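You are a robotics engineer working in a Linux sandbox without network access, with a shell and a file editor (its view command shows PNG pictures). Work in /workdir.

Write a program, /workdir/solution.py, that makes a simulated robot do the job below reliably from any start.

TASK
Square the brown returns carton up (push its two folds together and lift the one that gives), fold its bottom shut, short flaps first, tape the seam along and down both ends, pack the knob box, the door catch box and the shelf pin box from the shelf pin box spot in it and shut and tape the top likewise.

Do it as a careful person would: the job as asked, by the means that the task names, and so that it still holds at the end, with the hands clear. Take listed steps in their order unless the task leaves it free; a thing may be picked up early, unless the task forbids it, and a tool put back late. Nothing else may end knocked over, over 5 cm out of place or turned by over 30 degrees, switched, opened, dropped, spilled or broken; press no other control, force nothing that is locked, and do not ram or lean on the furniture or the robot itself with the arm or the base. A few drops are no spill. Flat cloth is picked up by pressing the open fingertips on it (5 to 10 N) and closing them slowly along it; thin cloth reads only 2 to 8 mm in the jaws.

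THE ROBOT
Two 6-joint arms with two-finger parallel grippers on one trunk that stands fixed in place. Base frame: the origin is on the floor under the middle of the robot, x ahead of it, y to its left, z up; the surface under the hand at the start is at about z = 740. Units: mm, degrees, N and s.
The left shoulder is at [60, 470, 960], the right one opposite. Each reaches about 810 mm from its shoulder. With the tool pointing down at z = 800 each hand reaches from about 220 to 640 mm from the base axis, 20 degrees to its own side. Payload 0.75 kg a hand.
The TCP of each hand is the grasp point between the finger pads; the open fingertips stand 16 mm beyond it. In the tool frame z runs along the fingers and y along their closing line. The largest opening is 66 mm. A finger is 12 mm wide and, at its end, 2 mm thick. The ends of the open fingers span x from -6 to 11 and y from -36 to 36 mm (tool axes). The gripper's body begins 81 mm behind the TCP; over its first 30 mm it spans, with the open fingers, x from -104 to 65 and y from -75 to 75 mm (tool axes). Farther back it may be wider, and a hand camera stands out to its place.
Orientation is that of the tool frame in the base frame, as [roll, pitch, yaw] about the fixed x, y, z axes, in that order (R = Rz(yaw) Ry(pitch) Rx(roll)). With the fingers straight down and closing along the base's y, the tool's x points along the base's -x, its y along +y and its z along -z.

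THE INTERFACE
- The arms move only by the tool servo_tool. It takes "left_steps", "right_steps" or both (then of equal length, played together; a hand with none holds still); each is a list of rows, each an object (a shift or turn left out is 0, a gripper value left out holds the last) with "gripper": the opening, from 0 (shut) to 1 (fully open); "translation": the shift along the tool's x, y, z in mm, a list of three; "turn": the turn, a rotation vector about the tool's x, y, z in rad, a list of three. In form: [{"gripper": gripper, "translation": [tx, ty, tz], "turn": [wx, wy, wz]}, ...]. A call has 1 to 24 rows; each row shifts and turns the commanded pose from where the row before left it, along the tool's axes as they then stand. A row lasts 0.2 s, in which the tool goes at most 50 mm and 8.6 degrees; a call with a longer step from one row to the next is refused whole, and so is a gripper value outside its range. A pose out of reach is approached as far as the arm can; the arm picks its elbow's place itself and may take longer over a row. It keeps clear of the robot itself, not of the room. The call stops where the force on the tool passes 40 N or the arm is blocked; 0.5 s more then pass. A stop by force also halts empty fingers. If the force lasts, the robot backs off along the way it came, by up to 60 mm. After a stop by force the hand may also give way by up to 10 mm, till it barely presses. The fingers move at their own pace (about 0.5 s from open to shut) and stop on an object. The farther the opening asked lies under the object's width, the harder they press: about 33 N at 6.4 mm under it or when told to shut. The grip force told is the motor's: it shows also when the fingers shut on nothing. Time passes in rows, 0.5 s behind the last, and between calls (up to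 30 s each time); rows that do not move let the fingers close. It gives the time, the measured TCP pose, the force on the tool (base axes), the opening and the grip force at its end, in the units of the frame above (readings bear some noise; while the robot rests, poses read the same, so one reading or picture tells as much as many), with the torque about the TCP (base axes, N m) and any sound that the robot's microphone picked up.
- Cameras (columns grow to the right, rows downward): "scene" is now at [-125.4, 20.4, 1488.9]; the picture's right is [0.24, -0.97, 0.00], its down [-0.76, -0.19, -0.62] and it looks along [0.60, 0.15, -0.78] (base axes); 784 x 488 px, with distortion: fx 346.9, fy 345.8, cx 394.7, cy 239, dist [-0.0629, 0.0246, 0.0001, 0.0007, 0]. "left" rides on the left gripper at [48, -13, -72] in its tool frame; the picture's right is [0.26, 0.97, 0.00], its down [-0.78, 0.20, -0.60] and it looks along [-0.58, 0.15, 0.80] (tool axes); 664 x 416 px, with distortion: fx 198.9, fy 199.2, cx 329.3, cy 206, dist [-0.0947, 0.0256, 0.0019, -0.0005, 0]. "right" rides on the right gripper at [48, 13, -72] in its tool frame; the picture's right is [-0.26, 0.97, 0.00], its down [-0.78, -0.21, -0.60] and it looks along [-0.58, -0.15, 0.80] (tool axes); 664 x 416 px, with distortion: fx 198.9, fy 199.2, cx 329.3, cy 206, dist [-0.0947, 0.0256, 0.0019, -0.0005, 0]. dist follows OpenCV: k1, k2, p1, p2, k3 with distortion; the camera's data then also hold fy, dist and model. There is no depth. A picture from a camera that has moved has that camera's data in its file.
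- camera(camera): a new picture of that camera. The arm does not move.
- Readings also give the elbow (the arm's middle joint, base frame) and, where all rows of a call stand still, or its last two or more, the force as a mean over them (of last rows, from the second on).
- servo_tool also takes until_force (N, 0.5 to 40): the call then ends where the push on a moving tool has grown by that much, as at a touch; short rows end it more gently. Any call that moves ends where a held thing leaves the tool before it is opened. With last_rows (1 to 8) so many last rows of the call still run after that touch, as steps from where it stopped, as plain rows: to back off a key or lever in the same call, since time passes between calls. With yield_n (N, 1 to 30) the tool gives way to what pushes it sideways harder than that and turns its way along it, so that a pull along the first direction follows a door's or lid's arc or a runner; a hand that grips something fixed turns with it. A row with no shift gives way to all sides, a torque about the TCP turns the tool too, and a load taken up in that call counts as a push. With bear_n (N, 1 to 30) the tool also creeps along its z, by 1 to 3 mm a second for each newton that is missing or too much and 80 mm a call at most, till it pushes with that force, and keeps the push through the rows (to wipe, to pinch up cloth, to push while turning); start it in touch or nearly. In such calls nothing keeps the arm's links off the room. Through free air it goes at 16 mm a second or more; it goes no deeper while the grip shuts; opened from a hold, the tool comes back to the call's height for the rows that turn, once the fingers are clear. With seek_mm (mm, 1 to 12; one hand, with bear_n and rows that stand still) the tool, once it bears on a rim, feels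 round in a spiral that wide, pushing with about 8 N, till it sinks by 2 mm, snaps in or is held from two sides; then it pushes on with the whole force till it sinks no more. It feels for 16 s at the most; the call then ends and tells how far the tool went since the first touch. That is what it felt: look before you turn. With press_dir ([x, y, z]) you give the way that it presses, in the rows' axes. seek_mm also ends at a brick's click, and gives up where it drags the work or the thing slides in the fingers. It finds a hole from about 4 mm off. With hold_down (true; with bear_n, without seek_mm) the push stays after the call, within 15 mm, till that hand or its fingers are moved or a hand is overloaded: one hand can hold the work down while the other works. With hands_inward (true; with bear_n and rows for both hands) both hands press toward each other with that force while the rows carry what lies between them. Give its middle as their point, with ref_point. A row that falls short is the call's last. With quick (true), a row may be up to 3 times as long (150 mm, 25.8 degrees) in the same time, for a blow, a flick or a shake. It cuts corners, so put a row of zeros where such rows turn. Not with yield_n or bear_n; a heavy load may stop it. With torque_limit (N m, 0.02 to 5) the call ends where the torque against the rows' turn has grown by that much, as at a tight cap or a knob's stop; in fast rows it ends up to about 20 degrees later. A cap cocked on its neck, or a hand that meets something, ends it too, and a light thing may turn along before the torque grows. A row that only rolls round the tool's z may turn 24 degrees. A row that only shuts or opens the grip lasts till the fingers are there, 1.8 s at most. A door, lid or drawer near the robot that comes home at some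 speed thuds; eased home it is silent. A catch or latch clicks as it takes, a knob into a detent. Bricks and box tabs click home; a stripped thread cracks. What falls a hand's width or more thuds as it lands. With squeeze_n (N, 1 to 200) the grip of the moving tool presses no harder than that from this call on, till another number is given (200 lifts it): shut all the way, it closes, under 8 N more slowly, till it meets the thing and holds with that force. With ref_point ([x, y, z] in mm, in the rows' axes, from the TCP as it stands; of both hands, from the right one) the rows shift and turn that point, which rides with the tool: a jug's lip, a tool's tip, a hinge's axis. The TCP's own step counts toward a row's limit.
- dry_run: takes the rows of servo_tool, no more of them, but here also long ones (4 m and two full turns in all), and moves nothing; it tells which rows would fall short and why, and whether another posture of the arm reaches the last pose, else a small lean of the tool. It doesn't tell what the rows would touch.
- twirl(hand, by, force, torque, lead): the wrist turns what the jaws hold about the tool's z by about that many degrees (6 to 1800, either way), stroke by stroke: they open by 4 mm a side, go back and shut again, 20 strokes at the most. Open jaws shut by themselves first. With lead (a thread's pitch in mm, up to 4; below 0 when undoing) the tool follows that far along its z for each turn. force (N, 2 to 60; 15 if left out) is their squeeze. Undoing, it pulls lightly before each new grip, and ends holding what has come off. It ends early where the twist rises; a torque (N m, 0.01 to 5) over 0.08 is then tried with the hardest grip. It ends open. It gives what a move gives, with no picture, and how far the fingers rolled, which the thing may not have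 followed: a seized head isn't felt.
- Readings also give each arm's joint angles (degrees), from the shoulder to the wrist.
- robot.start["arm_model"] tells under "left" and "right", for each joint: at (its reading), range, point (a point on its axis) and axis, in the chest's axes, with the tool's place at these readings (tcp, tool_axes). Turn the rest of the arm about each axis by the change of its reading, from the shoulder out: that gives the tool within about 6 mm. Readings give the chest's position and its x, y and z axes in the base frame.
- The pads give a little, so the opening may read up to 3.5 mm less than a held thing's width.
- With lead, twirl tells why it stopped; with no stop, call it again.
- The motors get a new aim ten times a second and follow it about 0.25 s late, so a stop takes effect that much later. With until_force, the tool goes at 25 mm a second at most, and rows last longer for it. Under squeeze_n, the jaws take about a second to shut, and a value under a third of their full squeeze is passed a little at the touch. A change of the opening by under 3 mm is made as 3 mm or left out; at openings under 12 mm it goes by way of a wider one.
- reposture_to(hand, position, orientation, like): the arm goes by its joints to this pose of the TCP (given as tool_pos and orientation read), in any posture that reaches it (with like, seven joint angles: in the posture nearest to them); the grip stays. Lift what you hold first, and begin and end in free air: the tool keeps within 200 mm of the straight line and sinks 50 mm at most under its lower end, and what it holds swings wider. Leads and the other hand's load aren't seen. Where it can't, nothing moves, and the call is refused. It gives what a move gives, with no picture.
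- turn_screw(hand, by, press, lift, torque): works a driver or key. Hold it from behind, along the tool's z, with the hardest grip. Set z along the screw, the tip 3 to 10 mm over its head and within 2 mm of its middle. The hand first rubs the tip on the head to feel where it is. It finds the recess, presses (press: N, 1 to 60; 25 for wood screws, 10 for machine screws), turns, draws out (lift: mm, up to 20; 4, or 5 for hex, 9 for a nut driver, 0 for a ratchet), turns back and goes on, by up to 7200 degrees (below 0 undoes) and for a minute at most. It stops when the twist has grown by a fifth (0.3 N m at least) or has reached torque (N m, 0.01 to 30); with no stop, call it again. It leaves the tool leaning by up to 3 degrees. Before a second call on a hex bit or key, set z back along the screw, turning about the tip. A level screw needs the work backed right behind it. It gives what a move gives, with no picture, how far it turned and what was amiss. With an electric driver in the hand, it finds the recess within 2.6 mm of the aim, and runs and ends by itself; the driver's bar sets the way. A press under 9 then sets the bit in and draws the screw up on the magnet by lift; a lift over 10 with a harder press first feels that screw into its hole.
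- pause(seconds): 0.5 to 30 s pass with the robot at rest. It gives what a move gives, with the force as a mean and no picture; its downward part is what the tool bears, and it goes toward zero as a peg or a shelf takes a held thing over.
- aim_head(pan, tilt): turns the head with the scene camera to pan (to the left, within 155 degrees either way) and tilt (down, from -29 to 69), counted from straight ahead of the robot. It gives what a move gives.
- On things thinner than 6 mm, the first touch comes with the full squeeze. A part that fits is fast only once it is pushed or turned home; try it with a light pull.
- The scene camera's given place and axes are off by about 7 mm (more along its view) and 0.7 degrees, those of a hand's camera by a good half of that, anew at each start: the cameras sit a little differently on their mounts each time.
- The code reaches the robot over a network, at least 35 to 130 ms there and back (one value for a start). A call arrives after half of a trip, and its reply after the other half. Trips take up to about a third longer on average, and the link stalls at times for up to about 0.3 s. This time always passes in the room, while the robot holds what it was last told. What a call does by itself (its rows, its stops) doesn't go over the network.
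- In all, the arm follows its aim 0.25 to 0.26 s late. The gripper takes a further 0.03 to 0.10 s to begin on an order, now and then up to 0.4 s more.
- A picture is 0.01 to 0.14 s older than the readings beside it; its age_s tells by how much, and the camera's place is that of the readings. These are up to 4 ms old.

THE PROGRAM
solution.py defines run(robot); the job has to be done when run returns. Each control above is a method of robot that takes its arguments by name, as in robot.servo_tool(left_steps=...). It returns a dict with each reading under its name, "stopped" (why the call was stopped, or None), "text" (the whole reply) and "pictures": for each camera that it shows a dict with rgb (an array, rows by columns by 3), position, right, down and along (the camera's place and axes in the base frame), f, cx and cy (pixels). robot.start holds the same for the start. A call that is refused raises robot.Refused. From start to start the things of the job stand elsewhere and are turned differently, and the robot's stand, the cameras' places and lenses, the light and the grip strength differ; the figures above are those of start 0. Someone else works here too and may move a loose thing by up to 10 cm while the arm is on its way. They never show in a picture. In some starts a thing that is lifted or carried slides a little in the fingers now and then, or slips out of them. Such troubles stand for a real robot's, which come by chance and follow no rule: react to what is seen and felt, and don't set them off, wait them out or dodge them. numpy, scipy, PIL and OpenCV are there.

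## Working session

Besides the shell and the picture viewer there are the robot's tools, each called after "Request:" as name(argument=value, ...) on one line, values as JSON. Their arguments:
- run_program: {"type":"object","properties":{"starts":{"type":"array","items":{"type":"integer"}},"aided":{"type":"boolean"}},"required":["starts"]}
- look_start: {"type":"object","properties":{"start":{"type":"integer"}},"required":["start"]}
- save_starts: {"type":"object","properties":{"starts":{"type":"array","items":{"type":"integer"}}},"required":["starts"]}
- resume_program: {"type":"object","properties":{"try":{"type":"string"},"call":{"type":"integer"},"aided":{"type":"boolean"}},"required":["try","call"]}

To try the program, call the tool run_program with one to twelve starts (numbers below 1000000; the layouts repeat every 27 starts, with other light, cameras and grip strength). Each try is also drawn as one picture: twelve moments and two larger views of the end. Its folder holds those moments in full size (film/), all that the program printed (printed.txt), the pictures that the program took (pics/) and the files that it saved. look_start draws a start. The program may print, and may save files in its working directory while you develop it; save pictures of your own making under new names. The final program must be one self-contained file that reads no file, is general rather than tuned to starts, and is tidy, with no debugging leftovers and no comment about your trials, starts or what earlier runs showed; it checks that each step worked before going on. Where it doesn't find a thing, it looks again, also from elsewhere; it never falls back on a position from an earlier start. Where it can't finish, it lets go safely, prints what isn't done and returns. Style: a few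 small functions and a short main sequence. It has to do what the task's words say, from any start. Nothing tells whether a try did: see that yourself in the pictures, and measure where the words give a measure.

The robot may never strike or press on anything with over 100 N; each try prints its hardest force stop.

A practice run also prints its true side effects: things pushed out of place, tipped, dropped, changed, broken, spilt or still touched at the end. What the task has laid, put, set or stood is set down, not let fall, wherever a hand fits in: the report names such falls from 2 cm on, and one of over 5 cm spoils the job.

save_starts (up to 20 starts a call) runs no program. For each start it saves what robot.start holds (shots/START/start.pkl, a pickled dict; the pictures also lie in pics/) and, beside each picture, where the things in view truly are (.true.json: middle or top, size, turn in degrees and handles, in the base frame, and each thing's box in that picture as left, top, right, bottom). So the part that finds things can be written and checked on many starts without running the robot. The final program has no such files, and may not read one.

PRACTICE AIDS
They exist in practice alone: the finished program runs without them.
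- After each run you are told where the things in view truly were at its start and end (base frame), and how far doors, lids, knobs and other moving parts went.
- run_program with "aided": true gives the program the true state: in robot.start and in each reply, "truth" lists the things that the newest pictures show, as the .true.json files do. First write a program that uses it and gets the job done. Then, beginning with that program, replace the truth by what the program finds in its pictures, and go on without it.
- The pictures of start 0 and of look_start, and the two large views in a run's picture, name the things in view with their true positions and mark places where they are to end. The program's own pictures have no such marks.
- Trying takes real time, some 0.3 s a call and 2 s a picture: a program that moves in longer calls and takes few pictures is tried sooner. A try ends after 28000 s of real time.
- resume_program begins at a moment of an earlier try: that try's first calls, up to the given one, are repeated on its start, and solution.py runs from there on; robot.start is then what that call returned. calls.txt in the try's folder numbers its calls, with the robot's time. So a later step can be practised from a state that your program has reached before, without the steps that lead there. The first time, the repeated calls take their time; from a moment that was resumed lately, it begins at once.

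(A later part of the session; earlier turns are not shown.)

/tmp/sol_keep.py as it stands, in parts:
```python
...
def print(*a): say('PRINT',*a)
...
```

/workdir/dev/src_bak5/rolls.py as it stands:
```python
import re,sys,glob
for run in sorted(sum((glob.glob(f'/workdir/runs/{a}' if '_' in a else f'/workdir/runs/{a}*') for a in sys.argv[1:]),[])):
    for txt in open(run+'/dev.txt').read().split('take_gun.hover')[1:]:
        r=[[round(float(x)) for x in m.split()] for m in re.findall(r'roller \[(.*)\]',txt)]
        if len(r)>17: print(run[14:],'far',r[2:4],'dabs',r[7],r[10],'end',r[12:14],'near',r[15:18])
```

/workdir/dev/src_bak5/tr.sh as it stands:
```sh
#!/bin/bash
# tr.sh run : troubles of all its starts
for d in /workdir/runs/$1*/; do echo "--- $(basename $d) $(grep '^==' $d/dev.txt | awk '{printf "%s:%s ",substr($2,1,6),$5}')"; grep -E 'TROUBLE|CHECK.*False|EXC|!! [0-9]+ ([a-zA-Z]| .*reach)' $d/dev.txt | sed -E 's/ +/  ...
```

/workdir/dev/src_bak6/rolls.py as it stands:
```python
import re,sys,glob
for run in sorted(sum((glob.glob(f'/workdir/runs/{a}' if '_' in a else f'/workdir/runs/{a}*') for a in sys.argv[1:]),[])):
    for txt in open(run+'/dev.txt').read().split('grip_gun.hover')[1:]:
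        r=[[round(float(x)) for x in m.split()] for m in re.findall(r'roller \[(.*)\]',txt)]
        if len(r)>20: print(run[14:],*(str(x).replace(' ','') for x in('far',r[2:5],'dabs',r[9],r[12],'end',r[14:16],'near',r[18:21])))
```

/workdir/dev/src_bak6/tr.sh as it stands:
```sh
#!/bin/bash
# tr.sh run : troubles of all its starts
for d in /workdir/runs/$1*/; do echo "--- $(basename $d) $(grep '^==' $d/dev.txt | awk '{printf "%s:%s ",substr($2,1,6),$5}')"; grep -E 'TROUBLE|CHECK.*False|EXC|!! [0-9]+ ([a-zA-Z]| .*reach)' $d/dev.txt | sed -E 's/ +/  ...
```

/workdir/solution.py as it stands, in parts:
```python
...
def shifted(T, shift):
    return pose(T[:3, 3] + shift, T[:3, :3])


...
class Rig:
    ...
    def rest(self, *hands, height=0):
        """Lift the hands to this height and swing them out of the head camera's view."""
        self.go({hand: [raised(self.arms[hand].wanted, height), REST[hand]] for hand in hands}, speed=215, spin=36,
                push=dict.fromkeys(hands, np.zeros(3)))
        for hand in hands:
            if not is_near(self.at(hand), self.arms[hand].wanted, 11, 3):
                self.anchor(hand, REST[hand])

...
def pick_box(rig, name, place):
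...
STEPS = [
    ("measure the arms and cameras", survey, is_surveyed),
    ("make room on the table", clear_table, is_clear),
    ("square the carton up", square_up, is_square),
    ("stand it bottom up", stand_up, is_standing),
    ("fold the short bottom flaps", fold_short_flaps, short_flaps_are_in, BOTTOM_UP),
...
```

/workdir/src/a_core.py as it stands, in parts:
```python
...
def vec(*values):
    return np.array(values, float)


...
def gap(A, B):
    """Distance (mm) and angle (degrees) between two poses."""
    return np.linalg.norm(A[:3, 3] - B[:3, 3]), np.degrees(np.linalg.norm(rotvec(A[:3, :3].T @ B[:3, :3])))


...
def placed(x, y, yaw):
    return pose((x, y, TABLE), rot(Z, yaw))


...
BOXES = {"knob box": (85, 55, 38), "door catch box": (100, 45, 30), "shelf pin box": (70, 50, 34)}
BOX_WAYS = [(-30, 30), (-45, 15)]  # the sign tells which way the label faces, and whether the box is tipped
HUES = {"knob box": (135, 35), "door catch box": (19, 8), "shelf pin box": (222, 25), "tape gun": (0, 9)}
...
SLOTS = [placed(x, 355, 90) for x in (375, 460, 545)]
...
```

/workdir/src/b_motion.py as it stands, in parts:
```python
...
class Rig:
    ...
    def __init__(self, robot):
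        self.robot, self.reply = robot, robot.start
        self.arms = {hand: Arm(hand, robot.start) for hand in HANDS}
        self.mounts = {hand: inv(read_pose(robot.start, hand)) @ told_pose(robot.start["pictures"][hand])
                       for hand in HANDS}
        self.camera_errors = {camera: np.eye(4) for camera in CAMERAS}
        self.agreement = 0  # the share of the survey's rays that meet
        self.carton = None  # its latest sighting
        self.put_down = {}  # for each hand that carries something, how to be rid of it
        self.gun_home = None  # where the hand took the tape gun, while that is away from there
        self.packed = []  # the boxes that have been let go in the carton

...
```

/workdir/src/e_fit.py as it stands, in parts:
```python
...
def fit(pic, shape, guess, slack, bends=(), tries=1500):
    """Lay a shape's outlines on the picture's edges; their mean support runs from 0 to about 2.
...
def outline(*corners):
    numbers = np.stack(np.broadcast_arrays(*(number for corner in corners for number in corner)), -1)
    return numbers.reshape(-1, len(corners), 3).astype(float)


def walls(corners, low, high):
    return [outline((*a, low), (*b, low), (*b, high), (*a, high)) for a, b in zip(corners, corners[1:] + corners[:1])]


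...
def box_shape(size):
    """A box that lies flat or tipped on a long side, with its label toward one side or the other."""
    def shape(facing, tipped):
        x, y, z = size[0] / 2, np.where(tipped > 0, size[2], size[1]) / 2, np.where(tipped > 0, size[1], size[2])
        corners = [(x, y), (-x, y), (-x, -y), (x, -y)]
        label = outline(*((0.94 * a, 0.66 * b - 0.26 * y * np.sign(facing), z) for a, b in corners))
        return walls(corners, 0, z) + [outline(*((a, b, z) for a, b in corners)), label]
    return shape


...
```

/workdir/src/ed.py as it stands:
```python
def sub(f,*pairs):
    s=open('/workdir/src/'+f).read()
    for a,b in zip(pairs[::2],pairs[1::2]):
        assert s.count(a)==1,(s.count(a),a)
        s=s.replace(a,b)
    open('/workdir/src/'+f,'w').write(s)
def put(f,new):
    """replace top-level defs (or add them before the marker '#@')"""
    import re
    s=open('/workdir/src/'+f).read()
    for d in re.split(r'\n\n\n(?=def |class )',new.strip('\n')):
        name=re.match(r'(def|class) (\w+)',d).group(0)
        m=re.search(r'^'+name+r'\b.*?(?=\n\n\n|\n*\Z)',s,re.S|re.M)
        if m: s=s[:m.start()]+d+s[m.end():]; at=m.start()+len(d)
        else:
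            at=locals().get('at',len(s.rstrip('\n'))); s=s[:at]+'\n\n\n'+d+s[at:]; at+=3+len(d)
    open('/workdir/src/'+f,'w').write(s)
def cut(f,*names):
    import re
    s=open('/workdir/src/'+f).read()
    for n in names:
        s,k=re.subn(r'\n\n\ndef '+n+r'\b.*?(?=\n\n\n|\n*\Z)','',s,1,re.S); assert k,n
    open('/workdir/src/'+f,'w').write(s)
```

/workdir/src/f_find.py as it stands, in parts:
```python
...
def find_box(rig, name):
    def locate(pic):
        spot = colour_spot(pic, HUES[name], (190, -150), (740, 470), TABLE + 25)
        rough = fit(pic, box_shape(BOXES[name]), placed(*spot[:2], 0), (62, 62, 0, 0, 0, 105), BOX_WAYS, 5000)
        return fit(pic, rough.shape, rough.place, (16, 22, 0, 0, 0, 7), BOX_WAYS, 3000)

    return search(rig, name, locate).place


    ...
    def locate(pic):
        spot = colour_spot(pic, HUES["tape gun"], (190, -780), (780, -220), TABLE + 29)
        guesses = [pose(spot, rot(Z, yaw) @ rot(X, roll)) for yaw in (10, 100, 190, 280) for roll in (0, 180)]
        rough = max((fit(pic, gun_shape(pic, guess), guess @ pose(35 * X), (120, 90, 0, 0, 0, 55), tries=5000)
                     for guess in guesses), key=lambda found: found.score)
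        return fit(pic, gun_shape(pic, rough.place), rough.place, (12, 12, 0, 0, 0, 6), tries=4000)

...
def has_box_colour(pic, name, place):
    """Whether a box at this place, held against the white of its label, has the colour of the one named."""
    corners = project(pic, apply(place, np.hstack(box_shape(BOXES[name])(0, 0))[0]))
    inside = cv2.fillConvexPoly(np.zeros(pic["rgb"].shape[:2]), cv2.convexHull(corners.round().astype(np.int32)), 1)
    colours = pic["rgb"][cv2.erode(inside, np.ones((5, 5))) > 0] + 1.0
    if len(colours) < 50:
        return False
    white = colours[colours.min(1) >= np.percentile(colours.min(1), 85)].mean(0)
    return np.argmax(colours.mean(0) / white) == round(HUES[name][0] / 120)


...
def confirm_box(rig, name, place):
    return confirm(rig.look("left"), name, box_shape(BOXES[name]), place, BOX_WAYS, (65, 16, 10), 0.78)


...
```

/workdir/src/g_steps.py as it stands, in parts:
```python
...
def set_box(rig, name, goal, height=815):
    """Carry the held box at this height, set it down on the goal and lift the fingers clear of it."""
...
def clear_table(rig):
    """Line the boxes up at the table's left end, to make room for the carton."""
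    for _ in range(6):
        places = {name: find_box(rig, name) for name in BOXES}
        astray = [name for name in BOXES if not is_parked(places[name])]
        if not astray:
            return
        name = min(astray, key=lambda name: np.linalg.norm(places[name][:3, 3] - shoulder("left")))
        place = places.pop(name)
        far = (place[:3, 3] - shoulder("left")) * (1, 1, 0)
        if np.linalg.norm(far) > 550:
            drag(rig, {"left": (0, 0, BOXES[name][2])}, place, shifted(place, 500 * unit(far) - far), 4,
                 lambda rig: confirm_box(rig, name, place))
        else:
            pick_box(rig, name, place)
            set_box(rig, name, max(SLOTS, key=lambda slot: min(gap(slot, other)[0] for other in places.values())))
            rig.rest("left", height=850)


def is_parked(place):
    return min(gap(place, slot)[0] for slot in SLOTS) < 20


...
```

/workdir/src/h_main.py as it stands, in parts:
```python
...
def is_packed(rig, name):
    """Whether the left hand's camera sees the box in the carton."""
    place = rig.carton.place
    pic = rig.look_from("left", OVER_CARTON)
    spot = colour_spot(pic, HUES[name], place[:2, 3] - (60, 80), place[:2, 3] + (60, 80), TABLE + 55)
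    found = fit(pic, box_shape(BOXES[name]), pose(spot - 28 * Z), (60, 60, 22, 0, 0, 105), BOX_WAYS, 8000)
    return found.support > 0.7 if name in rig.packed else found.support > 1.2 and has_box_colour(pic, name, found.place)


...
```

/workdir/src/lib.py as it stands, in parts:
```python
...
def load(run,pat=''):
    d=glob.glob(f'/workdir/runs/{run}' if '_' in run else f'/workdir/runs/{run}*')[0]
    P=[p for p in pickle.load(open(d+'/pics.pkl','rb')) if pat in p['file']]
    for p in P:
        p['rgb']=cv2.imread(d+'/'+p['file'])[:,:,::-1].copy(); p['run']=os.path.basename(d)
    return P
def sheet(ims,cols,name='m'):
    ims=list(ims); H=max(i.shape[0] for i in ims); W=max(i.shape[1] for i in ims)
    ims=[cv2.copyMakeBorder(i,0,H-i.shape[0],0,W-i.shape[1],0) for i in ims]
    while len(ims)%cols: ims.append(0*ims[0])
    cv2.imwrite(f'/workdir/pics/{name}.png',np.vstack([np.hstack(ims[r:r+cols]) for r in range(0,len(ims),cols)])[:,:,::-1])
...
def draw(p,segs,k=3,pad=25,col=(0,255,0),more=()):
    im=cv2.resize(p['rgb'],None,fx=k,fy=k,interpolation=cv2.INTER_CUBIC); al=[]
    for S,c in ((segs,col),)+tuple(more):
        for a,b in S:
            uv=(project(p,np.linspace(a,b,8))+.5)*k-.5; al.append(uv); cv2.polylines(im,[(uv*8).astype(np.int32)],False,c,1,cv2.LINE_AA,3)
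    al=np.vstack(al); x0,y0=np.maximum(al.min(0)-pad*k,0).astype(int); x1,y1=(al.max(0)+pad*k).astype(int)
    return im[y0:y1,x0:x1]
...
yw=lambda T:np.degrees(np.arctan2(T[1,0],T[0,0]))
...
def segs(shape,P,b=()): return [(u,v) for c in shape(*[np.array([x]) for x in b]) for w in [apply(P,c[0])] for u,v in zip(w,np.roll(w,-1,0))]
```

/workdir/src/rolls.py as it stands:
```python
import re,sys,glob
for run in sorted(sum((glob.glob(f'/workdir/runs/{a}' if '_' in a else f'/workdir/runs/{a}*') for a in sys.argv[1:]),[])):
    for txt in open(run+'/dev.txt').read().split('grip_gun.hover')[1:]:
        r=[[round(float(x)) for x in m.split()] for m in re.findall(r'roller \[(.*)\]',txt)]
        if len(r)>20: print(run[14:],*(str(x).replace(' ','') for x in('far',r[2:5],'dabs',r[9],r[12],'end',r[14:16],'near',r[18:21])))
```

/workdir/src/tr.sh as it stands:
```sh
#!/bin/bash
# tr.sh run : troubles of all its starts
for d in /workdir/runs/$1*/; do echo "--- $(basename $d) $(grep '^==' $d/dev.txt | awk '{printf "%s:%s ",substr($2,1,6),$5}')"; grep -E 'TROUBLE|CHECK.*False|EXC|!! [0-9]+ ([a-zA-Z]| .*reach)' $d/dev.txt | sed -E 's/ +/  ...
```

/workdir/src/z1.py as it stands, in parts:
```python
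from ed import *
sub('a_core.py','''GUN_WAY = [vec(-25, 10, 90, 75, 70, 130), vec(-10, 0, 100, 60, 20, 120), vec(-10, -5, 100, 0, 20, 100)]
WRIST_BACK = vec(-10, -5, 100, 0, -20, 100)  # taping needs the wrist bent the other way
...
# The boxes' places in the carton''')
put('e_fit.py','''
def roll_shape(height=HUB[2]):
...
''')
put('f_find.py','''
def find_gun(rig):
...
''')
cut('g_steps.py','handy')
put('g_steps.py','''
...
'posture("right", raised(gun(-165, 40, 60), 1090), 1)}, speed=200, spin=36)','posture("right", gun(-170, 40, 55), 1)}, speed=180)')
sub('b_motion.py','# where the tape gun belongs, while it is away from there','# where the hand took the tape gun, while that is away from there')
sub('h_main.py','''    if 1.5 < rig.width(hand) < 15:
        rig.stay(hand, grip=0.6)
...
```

```bash
cd /workdir/src; ./tr.sh 066 | grep -v "^---" | cut -c1-200; python3 rolls.py 066; grep -E "   T |TROUBLE" ../runs/066_start35/dev.txt | cut -c1-150
```

```text
TROUBLE 56 stopped in row 10 (left hand): the held thing left the tool; the commanded pose is now the measured one ['clear_table', 'set_box', 'go', 'p
TROUBLE in check the door catch box is not to be seen
CHECK clear False
TROUBLE 83 the door catch box is not to be seen ['clear_table', 'find_box', 'search']
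CHECK clear False
TROUBLE 102 the door catch box is not to be seen ['clear_table', 'find_box', 'search']
TROUBLE in check the door catch box is not to be seen
CHECK clear False
TROUBLE 124 the door catch box is not to be seen ['clear_table', 'find_box', 'search']
CHECK clear False
EXC Abort('make room on the table') [('run', 1410), ('DO', 1429), ('attempt', 1318), ('st', 1422)]
tints 
tints |47 103 |62 110 
tints |78 105 |78 110 
tints |33 105 |55 106 
TROUBLE 56 stopped in row 7 (left hand): the held thing left the tool; the commanded pose is now the measured one ['clear_table', 'set_box', 'go', 'pl
CHECK clear False
TROUBLE 79 stopped in row 1 (left hand): the held thing left the tool; the commanded pose is now the measured one ['clear_table', 'set_box', 'go', 'pl
CHECK clear False
tints |32 96 |53 83 
TROUBLE 315 stopped in row 4 (left hand): the held thing left the tool; the commanded pose is now the measured one ['pack', 'pick_box', 'nudge', 'go',
CHECK pack1 False
tints |45 97 |58 104 
tints |44 103 |49 108 
TROUBLE 361 stopped in row 4 (left hand): the held thing left the tool; the commanded pose is now the measured one ['pack', 'pick_box', 'nudge', 'go',
CHECK pack3 False
tints |37 107 |53 92 
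066_start36 far [[-138,4,-49],[-139,4,-8],[-139,4,-6]] dabs [-113,2,12] [-102,4,12] end [[96,2,12],[111,4,12]] near [[138,0,-6],[132,0,-31],[130,-2,-63]]
066_start36 far [[-140,0,-50],[-139,0,-27],[-140,-1,-8]] dabs [-111,-2,12] [-95,-4,12] end [[105,1,12],[129,5,4]] near [[147,7,-7],[134,4,-22],[134,5,-60]]
066_start38 far [[-138,1,-54],[-138,-2,-21],[-138,-1,-14]] dabs [-116,1,12] [-99,3,12] end [[94,5,12],[110,5,12]] near [[138,5,-6],[134,2,-33],[133,3,-69]]
066_start38 far [[-139,5,-53],[-140,4,-30],[-140,5,-18]] dabs [-113,-1,12] [-100,0,12] end [[102,-3,12],[114,-2,12]] near [[146,-1,-4],[133,-5,-22],[134,-7,-58]]
066_start39 far [[-137,4,-51],[-138,0,-18],[-138,0,-9]] dabs [-115,4,12] [-103,7,12] end [[94,6,13],[106,8,12]] near [[137,5,-6],[134,1,-41],[134,0,-65]]
066_start39 far [[-138,5,-52],[-139,6,-34],[-138,4,-13]] dabs [-110,6,12] [-97,7,12] end [[103,7,13],[118,8,11]] near [[147,5,-5],[134,0,-28],[134,5,-63]]
066_start40 far [[-139,4,-49],[-140,3,-23],[-140,3,-10]] dabs [-115,8,13] [-102,10,13] end [[96,8,12],[114,12,12]] near [[139,1,-7],[132,-3,-42],[133,0,-67]]
066_start40 far [[-140,7,-58],[-140,8,-36],[-140,7,-11]] dabs [-110,5,12] [-95,4,12] end [[105,4,12],[127,8,4]] near [[146,6,-6],[133,2,-30],[134,5,-63]]
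066_start41 far [[-140,4,-66],[-140,2,-39],[-140,2,-16]] dabs [-111,2,12] [-98,1,12] end [[104,-1,12],[115,0,12]] near [[148,1,-6],[134,-1,-25],[134,-2,-64]]
066_start41 far [[-139,8,-59],[-139,9,-37],[-139,9,-12]] dabs [-108,6,12] [-96,7,12] end [[109,2,12],[132,10,2]] near [[150,0,-7],[134,0,-21],[134,1,-60]]
066_start42 far [[-139,3,-52],[-139,4,-17],[-139,4,-8]] dabs [-118,1,12] [-106,5,12] end [[94,1,12],[107,2,12]] near [[137,11,-9],[134,7,-40],[134,9,-64]]
066_start42 far [[-140,5,-59],[-140,3,-37],[-139,2,-12]] dabs [-111,-5,12] [-97,-3,12] end [[103,-2,12],[114,0,12]] near [[144,6,-6],[133,12,-32],[133,15,-62]]
066_start43 far [[-139,2,-47],[-140,1,-19],[-139,2,-7]] dabs [-111,3,12] [-101,5,12] end [[99,6,12],[112,6,12]] near [[141,8,1],[134,11,-24],[133,8,-58]]
066_start43 far [[-138,4,-46],[-139,3,-24],[-139,5,-10]] dabs [-108,7,13] [-94,4,12] end [[102,4,12],[114,6,12]] near [[146,4,-1],[134,3,-16],[134,3,-56]]
   T 3 car[407,-124,742]-73/0 red[440,-510,769]-2/0 kno[339,85,759]-170/0 doo[431,99,755]89/0 she[534,163,757]-83/0 bb=0
   T 47 car[407,-124,742]-73/0 kno[371,358,759]90/0
TROUBLE 56 stopped in row 10 (left hand): the held thing left the tool; the commanded pose is now the measured one ['clear_table', 'set_box', 'go', 'p
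   T 68 doo[493,237,773]87/21
TROUBLE in check the door catch box is not to be seen
TROUBLE 83 the door catch box is not to be seen ['clear_table', 'find_box', 'search']
TROUBLE 102 the door catch box is not to be seen ['clear_table', 'find_box', 'search']
TROUBLE in check the door catch box is not to be seen
TROUBLE 124 the door catch box is not to be seen ['clear_table', 'find_box', 'search']
```

View /workdir/runs/066_start35/film.png

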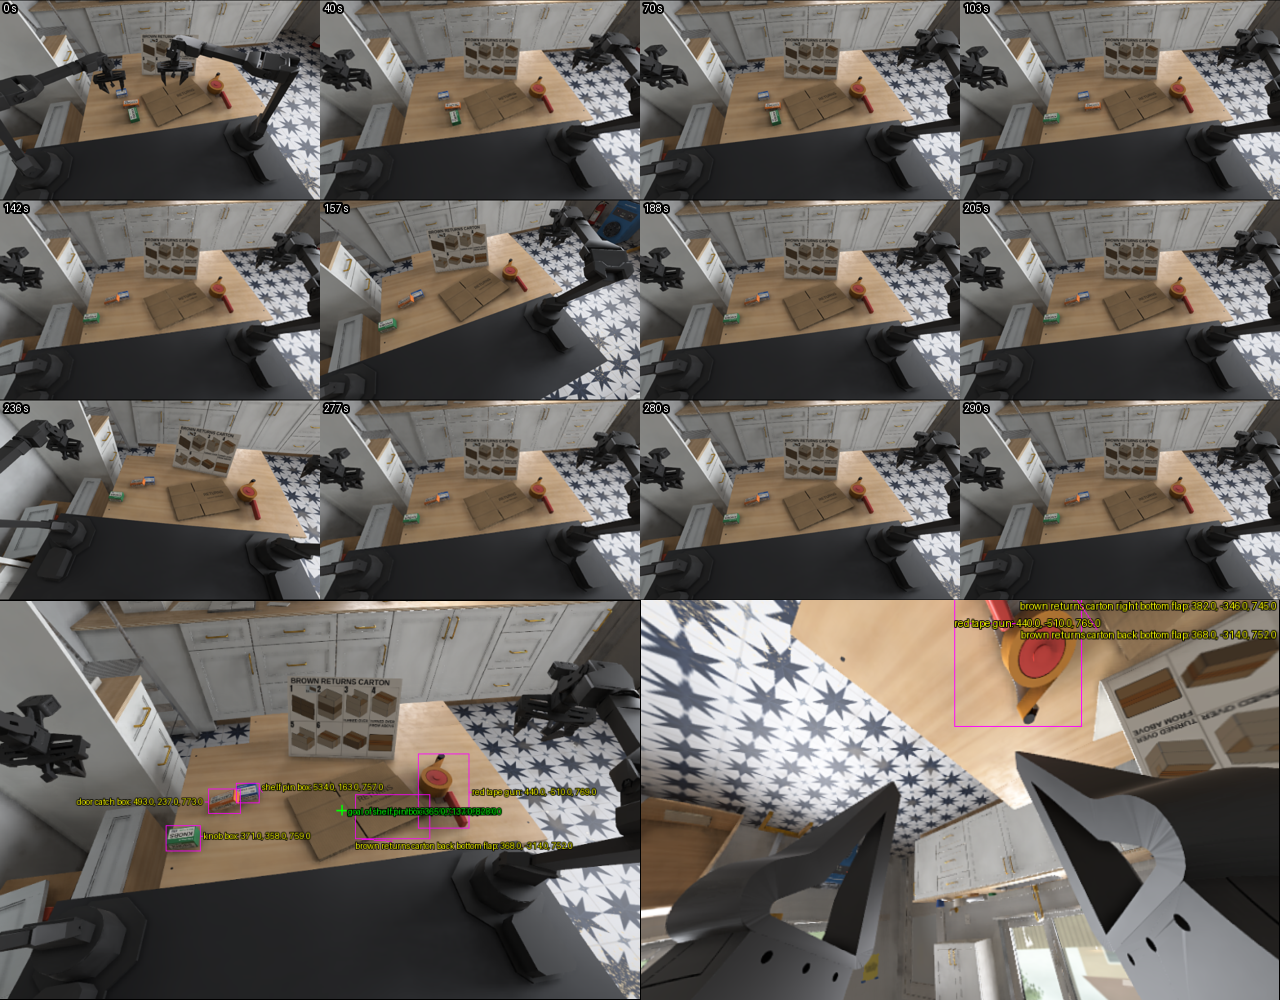

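```bash
cd /workdir/src; cat > /tmp/e.py <<'EOF'
from ed import *
sub('a_core.py','BOX_WAYS = [(-30, 30), (-45, 15)]  # the sign tells which way the label faces, and whether the box is tipped','BOX_WAYS = [(-30, 30), (-45, 15), (-28, 28)]  # the ranges of box_shape\'s numbers')
sub('e_fit.py','''    """A box that lies flat or tipped on a long side, with its label toward one side or the other."""
    def shape(facing, tipped):''','''    """A box with its label toward one side or the other; a fallen one may be tipped over or propped up at one end."""
    def shape(facing, tipped, slope):''')
sub('e_fit.py','''        return walls(corners, 0, z) + [outline(*((a, b, z) for a, b in corners)), label]''','''        R = Rotation.from_rotvec(np.outer(slope * (abs(slope) > 15), Y), degrees=True).as_matrix()
        return [line @ R + x * abs(R[:, :1, 2:]) * Z
                for line in walls(corners, 0, z) + [outline(*((a, b, z) for a, b in corners)), label]]''')
sub('f_find.py','box_shape(BOXES[name])(0, 0))','box_shape(BOXES[name])(0, 0, 0))')
sub('g_steps.py','''            set_box(rig, name, max(SLOTS, key=lambda slot: min(gap(slot, other)[0] for other in places.values())))''','''            set_box(rig, name, nearest_free_slot(place, places.values()))''')
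sub('g_steps.py','''def is_parked(place):''','''def nearest_free_slot(place, others):
    return max(SLOTS, key=lambda slot: (min(70, *(gap(slot, other)[0] for other in others)), -gap(slot, place)[0]))


def is_parked(place):''')
EOF
./py /tmp/e.py; cat > /tmp/fb.py <<'EOF'
from lib import *
class R:
    def __init__(s,p): s.p=p
    def look(s,*a): return s.p
    def call(s,*a,**k): pass
def search(rig,what,locate): 
    global last; last=locate(rig.look()); return last
P=[p for p in load('066_start35','scene') if p['n']>60]
ims=[]
T={'door catch box':(493,237,87),'shelf pin box':(534,163,-83),'knob box':(371,358,90)}
for p in P[:9]:
    out=[];S=[]
    for name in list(BOXES)[1:]:
        t=time.time(); pl=find_box(R(p),name); out.append(f"{(pl[:2,3]-T[name][:2]).round()} {(yw(pl)-T[name][2]+90)%180-90:.0f} {last.bends.round()} q{last.support:.2f} s{last.score:.0f} {time.time()-t:.1f}s"); S+=segs(last.shape,pl,last.bends)
    print(p['n'],*out); ims.append(draw(p,S,4,8))
sheet(ims[:4]+[draw(P[0],[(vec(440,290,740),)*2,(vec(580,120,790),)*2],4,8)],5)
EOF
./py /tmp/fb.py
```

```text
Traceback (most recent call last):
  File "/tmp/fb.py", line 14, in <module>
    t=time.time(); pl=find_box(R(p),name); out.append(f"{(pl[:2,3]-T[name][:2]).round()} {(yw(pl)-T[name][2]+90)%180-90:.0f} {last.bends.round()} q{last.support:.2f} s{last.score:.0f} {time.time()-t:.1f}s"); S+=segs(last.shape,pl,last.bends)
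                                                                                                                              ^^^^
NameError: name 'last' is not defined. Did you mean: 'list'?
```

View /workdir/pics/m.png

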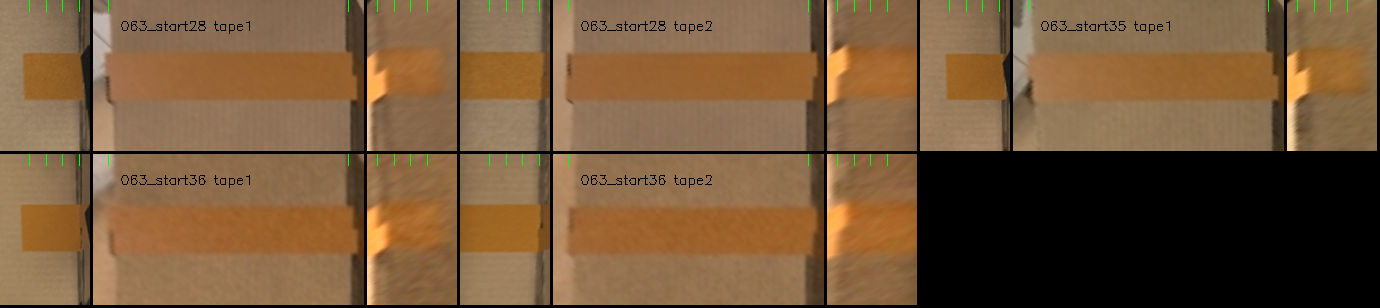

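```bash
cd /workdir/src; grep -n "slope" e_fit.py | head; sed -i 's/^P=\[p for p in load/import lib; lib.search=search\nP=[p for p in load/' /tmp/fb.py; ./py /tmp/fb.py
```

```text
109:    def shape(facing, tipped, slope):
113:        R = Rotation.from_rotvec(np.outer(slope * (abs(slope) > 15), Y), degrees=True).as_matrix()
68 [ 7. -0.] 4 [ 15.  -1. -18.] q0.79 s45 3.1s [-5.  4.] 12 [ 23.  -5. -15.] q1.14 s91 3.1s
69 [-11.  -3.] 9 [-19. -18. -19.] q0.69 s26 3.0s [-5.  5.] 12 [  1. -17. -15.] q1.13 s90 3.1s
71 [ 28. -80.] 29 [ 16. -45. -21.] q0.77 s37 3.2s [-7.  4.] 12 [ 27. -34. -15.] q1.17 s93 3.1s
74 [ 7. -4.] 2 [ 13. -35. -20.] q0.90 s71 3.2s [-4.  2.] 12 [  5. -35. -15.] q1.21 s112 3.1s
76 [ 5. -3.] 2 [ 24.  -2. -20.] q0.81 s48 3.2s [-5.  4.] 13 [  6. -38. -15.] q1.14 s92 3.2s
77 [ 4. -5.] 0 [ 15. -39. -22.] q0.81 s47 3.1s [-5.  4.] 13 [ 19. -35. -15.] q1.13 s89 3.0s
79 [-12.  -1.] 8 [ 21. -10.  17.] q0.69 s26 3.1s [-7.  4.] 13 [  1. -38. -15.] q1.15 s90 3.0s
82 [ 6. -4.] 2 [  2. -30. -21.] q0.85 s61 3.0s [-4.  2.] 12 [ 21. -22. -15.] q1.19 s109 2.9s
90 [ 7. -2.] 4 [ 14.  -5. -20.] q0.80 s46 3.0s [-5.  3.] 12 [ 11.  -8. -15.] q1.19 s99 3.0s
```

View /workdir/pics/m.png

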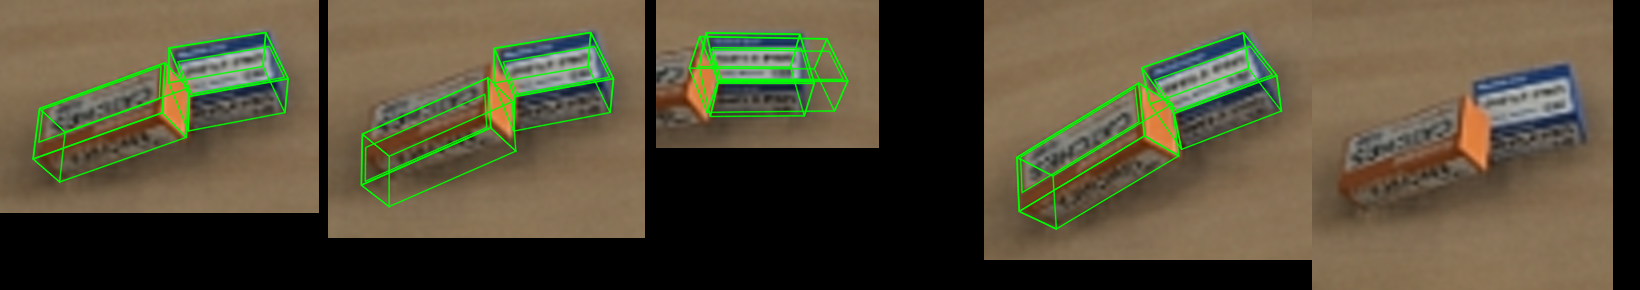

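```bash
cd /workdir/src; cat > /tmp/e.py <<'EOF'
from ed import *
sub('a_core.py','BOX_WAYS = [(-30, 30), (-45, 15), (-28, 28)]  # the ranges of box_shape\'s numbers','LYING, PROPPED = [(-30, 30), (-45, 15), (0, 0)], [(-30, 30), (0, 0), (-28, 28)]  # ranges of box_shape\'s numbers')
sub('e_fit.py','np.outer(slope * (abs(slope) > 15), Y)','np.outer(slope, Y)')
sub('f_find.py','''        rough = fit(pic, box_shape(BOXES[name]), placed(*spot[:2], 0), (62, 62, 0, 0, 0, 105), BOX_WAYS, 5000)
        return fit(pic, rough.shape, rough.place, (16, 22, 0, 0, 0, 7), BOX_WAYS, 3000)

    return search(rig, name, locate).place
''','''        rough = fit(pic, box_shape(BOXES[name]), placed(*spot[:2], 0), (62, 62, 0, 0, 0, 105), rig.ways[name], 5000)
        return fit(pic, rough.shape, rough.place, (16, 22, 0, 0, 0, 7), rig.ways[name], 3000)

    rig.ways[name] = LYING
    with suppress(Trouble):
        return search(rig, name, locate).place
    rig.ways[name] = PROPPED
    return search(rig, name, locate).place
''')
sub('f_find.py','place, BOX_WAYS, (65, 16, 10), 0.78)','place, rig.ways[name], (65, 16, 10), 0.78)')
sub('h_main.py','BOX_WAYS, 8000','LYING, 8000')
sub('b_motion.py','''        self.put_down = {}''','''        self.ways = {}  # for each box, how it was last seen to lie
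        self.put_down = {}''')
EOF
./py /tmp/e.py; grep -n BOX_WAYS *.py; grep -E "fit \S*find_box" ../runs/066_start35/dev.txt | tail -52 | head -24 | cut -c1-110; grep -n "has_box_colour" [a-h]_*.py
```

```text
   fit is_clear.find_box [375 359 740] -89.6 [-9 -8] d38/90 s124 q1.11
   fit is_clear.find_box [375 359 740] -89.7 [ -2 -36] d0/0 s124 q1.11
   fit is_clear.find_box [489 236 740] 98.1 [-26 -37] d34/98 s22 q0.68
   fit is_clear.find_box [489 236 740] 98.3 [-22 -10] d0/0 s22 q0.68
   fit is_clear.find_box [491 249 740] -72.3 [ 22 -31] d45/72 s15 q0.64
   fit is_clear.find_box [492 249 740] -72.6 [ 21 -40] d0/0 s15 q0.64
   fit is_clear.find_box [491 235 740] -83.7 [13  0] d35/84 s23 q0.67
   fit is_clear.find_box [491 235 740] -83.8 [ 2 -4] d0/0 s23 q0.67
   fit clear_table.find_box [375 359 740] -88.5 [ -5 -25] d38/89 s123 q1.11
   fit clear_table.find_box [375 359 740] -88.6 [-22 -12] d0/0 s123 q1.11
   fit clear_table.find_box [489 237 740] -84.8 [ 15 -23] d35/85 s17 q0.65
   fit clear_table.find_box [489 237 740] -84.5 [ 29 -45] d0/0 s17 q0.65
   fit clear_table.find_box [490 251 740] 103.9 [ -6 -20] d47/104 s15 q0.64
   fit clear_table.find_box [490 251 740] 104.5 [ -7 -37] d0/1 s15 q0.64
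   fit clear_table.find_box [490 236 740] 96.9 [-29 -30] d38/97 s22 q0.66
   fit clear_table.find_box [490 236 740] 97.1 [ -8 -25] d0/0 s22 q0.66
   fit is_clear.find_box [375 359 740] 90.6 [ 26 -19] d38/91 s127 q1.13
   fit is_clear.find_box [375 359 740] 90.7 [ 14 -34] d0/0 s127 q1.13
   fit is_clear.find_box [489 237 740] -83.1 [29 -4] d35/83 s20 q0.66
   fit is_clear.find_box [490 237 740] -82.8 [  6 -42] d0/0 s20 q0.66
   fit is_clear.find_box [528 160 740] -80.3 [-17 -25] d51/80 s36 q0.77
   fit is_clear.find_box [528 160 740] -81.2 [-2 -6] d1/1 s36 q0.77
   fit clear_table.find_box [375 359 740] -88.7 [-28 -21] d38/89 s125 q1.12
   fit clear_table.find_box [376 359 740] -88.6 [ -7 -28] d0/0 s124 q1.11
f_find.py:90:def has_box_colour(pic, name, place):
h_main.py:54:    return found.support > 0.7 if name in rig.packed else found.support > 1.2 and has_box_colour(pic, name, found.place)
```

```bash
cd /workdir/src; grep -n "rig.ways\|self.ways" [a-h]_*.py | cut -c1-120; cat > x_lean.py <<'EOF'


def spoil(rig,name,other,d,k):
    place,base=find_box(rig,name),find_box(rig,other); pick_box(rig,name,place)
    goal=placed(*(base[:2,3]+d),90+k); set_box(rig,name,shifted(goal,42*Z)); rig.rest('left',height=850); rig.look()
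def yes(rig,*a): return True
def PLAN():
    k=int(abs(START['right_tool_pos'][0])*10)%3
    A=[('door catch box','shelf pin box',(-15,68),0),('knob box','door catch box',(-5,72),10),('shelf pin box','door catch box',(10,62),-10)][k]
    return [('survey',*STEPS[0]),('spoil','s',spoil,yes,*A),('clear',*STEPS[1])]
EOF
{ cat [a-h]_*.py y_dev.py x_lean.py; echo; echo "LIMIT=3"; echo -e "_run=run\ndef run(robot):\n    globals()['START']=robot.start; _run(robot)"; } > ../solution.py; python3 -m py_compile ../solution.py
```

```text
b_motion.py:88:        self.ways = {}  # for each box, how it was last seen to lie
f_find.py:27:        rough = fit(pic, box_shape(BOXES[name]), placed(*spot[:2], 0), (62, 62, 0, 0, 0, 105), rig.ways[nam
f_find.py:28:        return fit(pic, rough.shape, rough.place, (16, 22, 0, 0, 0, 7), rig.ways[name], 3000)
f_find.py:30:    rig.ways[name] = LYING
f_find.py:33:    rig.ways[name] = PROPPED
f_find.py:107:    return confirm(rig.look("left"), name, box_shape(BOXES[name]), place, rig.ways[name], (65, 16, 10), 0.
```

Request:
run_program(starts=[4,23,22], aided=true)

```text
start 4: the program ran to its end; ended at 223 s after 110 calls; force stops 0; side effects: none; picture: runs/067_start4/film.png
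truly, at the start (base frame, mm): knob box middle [319.0, 132.0, 759.0], turned 3.0 degrees; brown returns carton inside top [415.0, -55.0, 828.0], turned -90.0 degrees; door catch box middle [468.0, 162.0, 755.0], turned -86.0 degrees; shelf pin box middle [570.0, 170.0, 757.0], turned -81.0 degrees; brown returns carton front bottom flap middle [366.0, -55.0, 742.0], turned to 0.0 degrees (shut 90.0, open 0.0); brown returns carton left bottom flap middle [370.0, -20.0, 749.0], turned to 0.0 degrees (shut 90.0, open 0.0); brown returns carton back bottom flap middle [366.0, -225.0, 752.0], turned to 0.0 degrees (shut 90.0, open 0.0); brown returns carton left wall middle [460.0, -20.0, 749.0], turned to 2.0 degrees (shut 90.0, open 0.0); brown returns carton right bottom flap middle [370.0, -260.0, 745.0], turned to -0.0 degrees (shut 90.0, open 0.0); brown returns carton back wall middle [460.0, -225.0, 752.0], turned to 178.0 degrees (shut 90.0, open 0.0); brown returns carton left top flap middle [550.0, -20.0, 749.0], turned to 0.0 degrees (shut 90.0, open 0.0); brown returns carton front top flap middle [554.0, -55.0, 742.0], turned to 0.0 degrees (shut 90.0, open 0.0); brown returns carton back top flap middle [554.0, -225.0, 752.0], turned to 0.0 degrees (shut 90.0, open 0.0)
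truly, at the end (base frame, mm): brown returns carton middle [460.0, -55.0, 742.0], turned -90.0 degrees; knob box middle [375.0, 354.0, 759.0], turned -90.0 degrees; brown returns carton inside top [415.0, -55.0, 828.0], turned -90.0 degrees; door catch box middle [460.0, 357.0, 755.0], turned -90.0 degrees; shelf pin box middle [546.0, 355.0, 757.0], turned -89.0 degrees; red tape gun middle [470.0, -500.0, 769.0], turned 10.0 degrees
truly, parts that move: brown returns carton front bottom flap turns from 90 (shut) to 0 (open) degrees: 0 at the start, 0 to 0 on the way, 0 at the end; brown returns carton left bottom flap turns from 90 (shut) to 0 (open) degrees: 0 at the start, 0 to 0 on the way, 0 at the end; brown returns carton back bottom flap turns from 90 (shut) to 0 (open) degrees: 0 at the start, 0 to 0 on the way, 0 at the end; brown returns carton left wall turns from 90 (shut) to 0 (open) degrees: 2 at the start, 2 to 2 on the way, 2 at the end; brown returns carton right bottom flap turns from 90 (shut) to 0 (open) degrees: -0 at the start, -0 to -0 on the way, -0 at the end; brown returns carton back wall turns from 90 (shut) to 0 (open) degrees: 178 at the start, 178 to 178 on the way, 178 at the end; brown returns carton left top flap turns from 90 (shut) to 0 (open) degrees: 0 at the start, 0 to 0 on the way, 0 at the end; brown returns carton front top flap turns from 90 (shut) to 0 (open) degrees: 0 at the start, 0 to 0 on the way, 0 at the end

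start 23: the program ran to its end; ended at 257 s after 143 calls; force stops 0; side effects: none; picture: runs/067_start23/film.png
truly, at the start (base frame, mm): knob box middle [311.0, 202.0, 759.0], turned 131.0 degrees; brown returns carton inside top [409.0, -57.0, 828.0], turned -94.0 degrees; door catch box middle [414.0, 234.0, 755.0], turned -72.0 degrees; shelf pin box middle [537.0, 138.0, 757.0], turned -96.0 degrees; brown returns carton front bottom flap middle [360.0, -53.0, 742.0], turned to 0.0 degrees (shut 90.0, open 0.0); brown returns carton back bottom flap middle [349.0, -223.0, 752.0], turned to 0.0 degrees (shut 90.0, open 0.0); brown returns carton left bottom flap middle [366.0, -19.0, 749.0], turned to 0.0 degrees (shut 90.0, open 0.0); brown returns carton back wall middle [442.0, -229.0, 752.0], turned to 178.0 degrees (shut 90.0, open 0.0); brown returns carton left wall middle [456.0, -25.0, 749.0], turned to 2.0 degrees (shut 90.0, open 0.0); brown returns carton front top flap middle [547.0, -66.0, 742.0], turned to 0.0 degrees (shut 90.0, open 0.0); brown returns carton left top flap middle [546.0, -31.0, 749.0], turned to 0.0 degrees (shut 90.0, open 0.0); brown returns carton back top flap middle [536.0, -236.0, 752.0], turned to 0.0 degrees (shut 90.0, open 0.0)
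truly, at the end (base frame, mm): knob box middle [418.0, 440.0, 782.0], turned -155.0 degrees; brown returns carton inside top [409.0, -57.0, 828.0], turned -94.0 degrees; door catch box middle [454.0, 355.0, 755.0], turned -90.0 degrees; shelf pin box middle [537.0, 138.0, 757.0], turned -96.0 degrees; red tape gun middle [451.0, -488.0, 769.0], turned 8.0 degrees
truly, parts that move: brown returns carton front bottom flap turns from 90 (shut) to 0 (open) degrees: 0 at the start, 0 to 0 on the way, 0 at the end; brown returns carton back bottom flap turns from 90 (shut) to 0 (open) degrees: 0 at the start, 0 to 0 on the way, 0 at the end; brown returns carton left bottom flap turns from 90 (shut) to 0 (open) degrees: 0 at the start, 0 to 0 on the way, 0 at the end; brown returns carton back wall turns from 90 (shut) to 0 (open) degrees: 178 at the start, 178 to 178 on the way, 178 at the end; brown returns carton left wall turns from 90 (shut) to 0 (open) degrees: 2 at the start, 2 to 2 on the way, 2 at the end; brown returns carton front top flap turns from 90 (shut) to 0 (open) degrees: 0 at the start, 0 to 0 on the way, 0 at the end; brown returns carton left top flap turns from 90 (shut) to 0 (open) degrees: 0 at the start, 0 to 0 on the way, 0 at the end; brown returns carton back top flap turns from 90 (shut) to 0 (open) degrees: 0 at the start, 0 to 0 on the way, 0 at the end

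start 22: the program ran to its end; ended at 311 s after 155 calls; force stops 0; side effects: none; picture: runs/067_start22/film.png
truly, at the start (base frame, mm): brown returns carton middle [408.0, -61.0, 742.0], turned -82.0 degrees; knob box middle [342.0, 185.0, 759.0], turned 163.0 degrees; brown returns carton inside top [364.0, -67.0, 828.0], turned -82.0 degrees; door catch box middle [494.0, 222.0, 755.0], turned -90.0 degrees; shelf pin box middle [575.0, 188.0, 757.0], turned -92.0 degrees; brown returns carton left bottom flap middle [314.0, -39.0, 749.0], turned to 0.0 degrees (shut 90.0, open 0.0); brown returns carton front bottom flap middle [315.0, -74.0, 742.0], turned to 0.0 degrees (shut 90.0, open 0.0); brown returns carton left wall middle [403.0, -26.0, 749.0], turned to 2.0 degrees (shut 90.0, open 0.0); brown returns carton back bottom flap middle [340.0, -243.0, 752.0], turned to 0.0 degrees (shut 90.0, open 0.0); brown returns carton left top flap middle [492.0, -13.0, 749.0], turned to 0.0 degrees (shut 90.0, open 0.0); brown returns carton back wall middle [432.0, -229.0, 752.0], turned to 178.0 degrees (shut 90.0, open 0.0); brown returns carton front top flap middle [501.0, -47.0, 742.0], turned to 0.0 degrees (shut 90.0, open 0.0); brown returns carton back top flap middle [525.0, -215.0, 752.0], turned to 0.0 degrees (shut 90.0, open 0.0)
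truly, at the end (base frame, mm): brown returns carton middle [408.0, -61.0, 742.0], turned -82.0 degrees; knob box middle [364.0, 363.0, 759.0], turned 92.0 degrees; brown returns carton inside top [364.0, -67.0, 828.0], turned -82.0 degrees; door catch box middle [489.0, 225.0, 755.0], turned -90.0 degrees; shelf pin box middle [534.0, 368.0, 757.0], turned -89.0 degrees; red tape gun middle [488.0, -531.0, 769.0], turned -15.0 degrees
truly, parts that move: brown returns carton left bottom flap turns from 90 (shut) to 0 (open) degrees: 0 at the start, 0 to 0 on the way, 0 at the end; brown returns carton front bottom flap turns from 90 (shut) to 0 (open) degrees: 0 at the start, 0 to 0 on the way, 0 at the end; brown returns carton left wall turns from 90 (shut) to 0 (open) degrees: 2 at the start, 2 to 2 on the way, 2 at the end; brown returns carton back bottom flap turns from 90 (shut) to 0 (open) degrees: 0 at the start, 0 to 0 on the way, 0 at the end; brown returns carton left top flap turns from 90 (shut) to 0 (open) degrees: 0 at the start, 0 to 0 on the way, 0 at the end; brown returns carton back wall turns from 90 (shut) to 0 (open) degrees: 178 at the start, 178 to 178 on the way, 178 at the end; brown returns carton front top flap turns from 90 (shut) to 0 (open) degrees: 0 at the start, 0 to 0 on the way, 0 at the end; brown returns carton back top flap turns from 90 (shut) to 0 (open) degrees: 0 at the start, 0 to 0 on the way, 0 at the end
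```

```bash
cd /workdir/runs; for s in 4 23 22; do echo "=== $s"; sed -n '/== spoil/,$p' 067_start$s/dev.txt | grep -E "^==|TROUBLE|CHECK|EXC|   T |confirm_box|pick_box.stay" | sed -E 's/(car|red)\[[^ ]* //g; s/ [a-z]{2}=-?[0-9]+//g' | cut -c1-130; done
```

```text
=== 4
== spoil at call 31 cpu 19
   fit confirm_box.confirm [479 171 740] -90.7 [-23  14   0] d13/6 s-75 q0.47
   fit confirm_box.confirm [479 224 740] -85.3 [27 11  0] d62/0 s851 q1.27
TROUBLE 36 the door catch box has been moved ['spoil', 'pick_box', 'confirm_box', 'confirm']
CHECK spoil True
== clear at call 48 cpu 28
   T 49 doo[493,209,755]-86/0
   fit confirm_box.confirm [318 135 740] 3.6 [ 30 -12   0] d0/0 s1131 q1.83
   fit confirm_box.confirm [318 135 740] 3.4 [ 19 -45   0] d0/0 s1130 q1.83
#56 t109 pick_box.stay l p[316 135 774] e[-1 0 -2] a0 F[1 -2 5] g54.4 q[57 30 109 -14 36 77] L7.4
   T 64 kno[375,354,759]-90/0
   fit confirm_box.confirm [491 211 740] 94.3 [-13 -30   0] d2/1 s797 q1.43
   fit confirm_box.confirm [491 211 740] 94.3 [-23 -34   0] d2/1 s797 q1.43
#71 t142 pick_box.stay l p[489 211 766] e[-2 -2 -2] a0 F[1 0 5] g44.2 q[26 41 87 17 45 -66] L8.9
   T 79 doo[460,357,755]-90/0
   fit confirm_box.confirm [570 173 740] -81.0 [ 12 -43   0] d2/1 s766 q1.57
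   fit confirm_box.confirm [570 173 740] -81.1 [ 13 -29   0] d2/1 s765 q1.57
   T 89 she[490,218,757]-80/0
   fit confirm_box.confirm [488 220 740] 100.4 [-18 -32   0] d3/0 s906 q1.75
   fit confirm_box.confirm [488 220 740] 100.4 [-29 -41   0] d3/0 s907 q1.76
#96 t195 pick_box.stay l p[487 221 770] e[-1 0 -2] a0 F[2 0 5] g49.3 q[26 39 90 17 43 -60] L8.7
   T 104 she[546,355,757]-89/0
CHECK clear True
== finished 110
=== 23
== spoil at call 31 cpu 19
   fit confirm_box.confirm [317 202 740] -48.4 [-30  -8   0] d2/0 s861 q1.53
   fit confirm_box.confirm [317 202 740] -48.5 [-25 -44   0] d2/1 s861 q1.53
#38 t76 pick_box.stay l p[315 204 773] e[-1 1 -3] a0 F[0 0 5] g54.0 q[46 21 126 2 23 -3] L6.2
   T 46 kno[409,316,777]98/28
CHECK spoil True
== clear at call 46 cpu 27
   fit confirm_box.confirm [419 236 740] -72.5 [  9 -17   0] d2/0 s446 q1.03
   fit confirm_box.confirm [419 236 740] -72.4 [  1 -21   0] d2/0 s449 q1.03
#54 t107 pick_box.stay l p[416 237 764] e[-3 0 -4] a1 F[1 0 4] g44.1 q[29 30 110 16 34 -55] L7.4
   T 62 kno[418,440,782]-155/90 doo[454,355,755]-90/0
TROUBLE 75 the knob box is not to be seen ['clear_table', 'find_box', 'search']
CHECK clear False
   fit confirm_box.confirm [445 457 740] 10.7 [28  2  0] d12/2 s103 q0.69
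   fit confirm_box.confirm [371 436 740] 12.1 [-16  -6   0] d65/0 s141 q0.72
TROUBLE 94 the knob box has been moved ['clear_table', 'pick_box', 'confirm_box', 'confirm']
CHECK clear False
   fit confirm_box.confirm [445 456 740] 9.6 [-13   5   0] d11/3 s107 q0.70
   fit confirm_box.confirm [445 456 740] 9.6 [-12  15   0] d11/3 s107 q0.70
TROUBLE 124 the knob box has been moved ['clear_table', 'pick_box', 'confirm_box', 'confirm']
CHECK clear False
EXC Abort('make room on the table') [('run', 1412), ('DO', 1431), ('attempt', 1329), ('st', 1424)]
=== 22
== spoil at call 31 cpu 19
   fit confirm_box.confirm [582 178 740] -93.5 [ 16 -16   0] d1/0 s635 q1.49
   fit confirm_box.confirm [582 178 740] -93.4 [ 27 -29   0] d1/0 s634 q1.49
#38 t80 pick_box.stay l p[579 178 767] e[-2 -1 -5] a0 F[1 1 4] g49.1 q[25 62 45 12 73 -74] L10.6
   T 46 doo[494,221,755]-90/0 she[508,298,774]-103/34
CHECK spoil True
== clear at call 46 cpu 27
   fit confirm_box.confirm [349 180 740] -18.0 [-18  -1   0] d1/0 s820 q1.60
   fit confirm_box.confirm [349 180 740] -18.1 [-26 -22   0] d1/0 s820 q1.60
#61 t125 pick_box.stay l p[346 182 773] e[-1 1 -3] a0 F[-1 1 4] g54.2 q[47 26 116 -13 32 38] L6.9
   T 69 kno[364,363,759]92/0
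   fit confirm_box.confirm [514 282 740] -103.4 [12  0 28] d5/3 s999 q1.95
   fit confirm_box.confirm [514 282 740] -103.4 [19  0 28] d5/3 s997 q1.95
#83 t172 pick_box.stay l p[513 282 769] e[-2 -1 -3] a0 F[0 0 4] g49.1 q[17 42 84 15 57 -97] L8.8
   T 91 she[534,368,757]-89/0
   fit confirm_box.confirm [500 212 740] 89.0 [-24 -12   0] d0/1 s611 q1.30
   fit confirm_box.confirm [500 212 740] 89.1 [-15 -35   0] d0/1 s610 q1.30
#98 t204 pick_box.stay l p[497 212 766] e[-3 -2 -2] a0 F[0 0 4] g44.1 q[25 43 83 14 53 -76] L9.0
TROUBLE 99 stopped in row 4 (left hand): the held thing left the tool; the commanded pose is now the measured one ['clear_table', 
   T 111 doo[492,223,755]-90/0
CHECK clear False
   fit confirm_box.confirm [496 210 740] 88.3 [-2 15  0] d10/2 s194 q0.78
   fit confirm_box.confirm [499 214 740] 88.6 [-2 -4  0] d13/2 s648 q1.30
TROUBLE 118 the door catch box has been moved ['clear_table', 'pick_box', 'confirm_box', 'confirm']
CHECK clear False
   fit confirm_box.confirm [499 214 740] -91.3 [ 21 -28   0] d0/0 s623 q1.33
   fit confirm_box.confirm [498 214 740] -91.3 [ 17 -32   0] d0/0 s622 q1.33
#140 t286 pick_box.stay l p[497 216 766] e[-2 0 -3] a0 F[1 0 4] g44.1 q[25 43 84 14 52 -77] L8.9
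TROUBLE 141 stopped in row 4 (left hand): the held thing left the tool; the commanded pose is now the measured one ['clear_table',
   T 153 doo[489,225,755]-90/0
CHECK clear False
EXC Abort('make room on the table') [('run', 1412), ('DO', 1431), ('attempt', 1329), ('st', 1424)]
```

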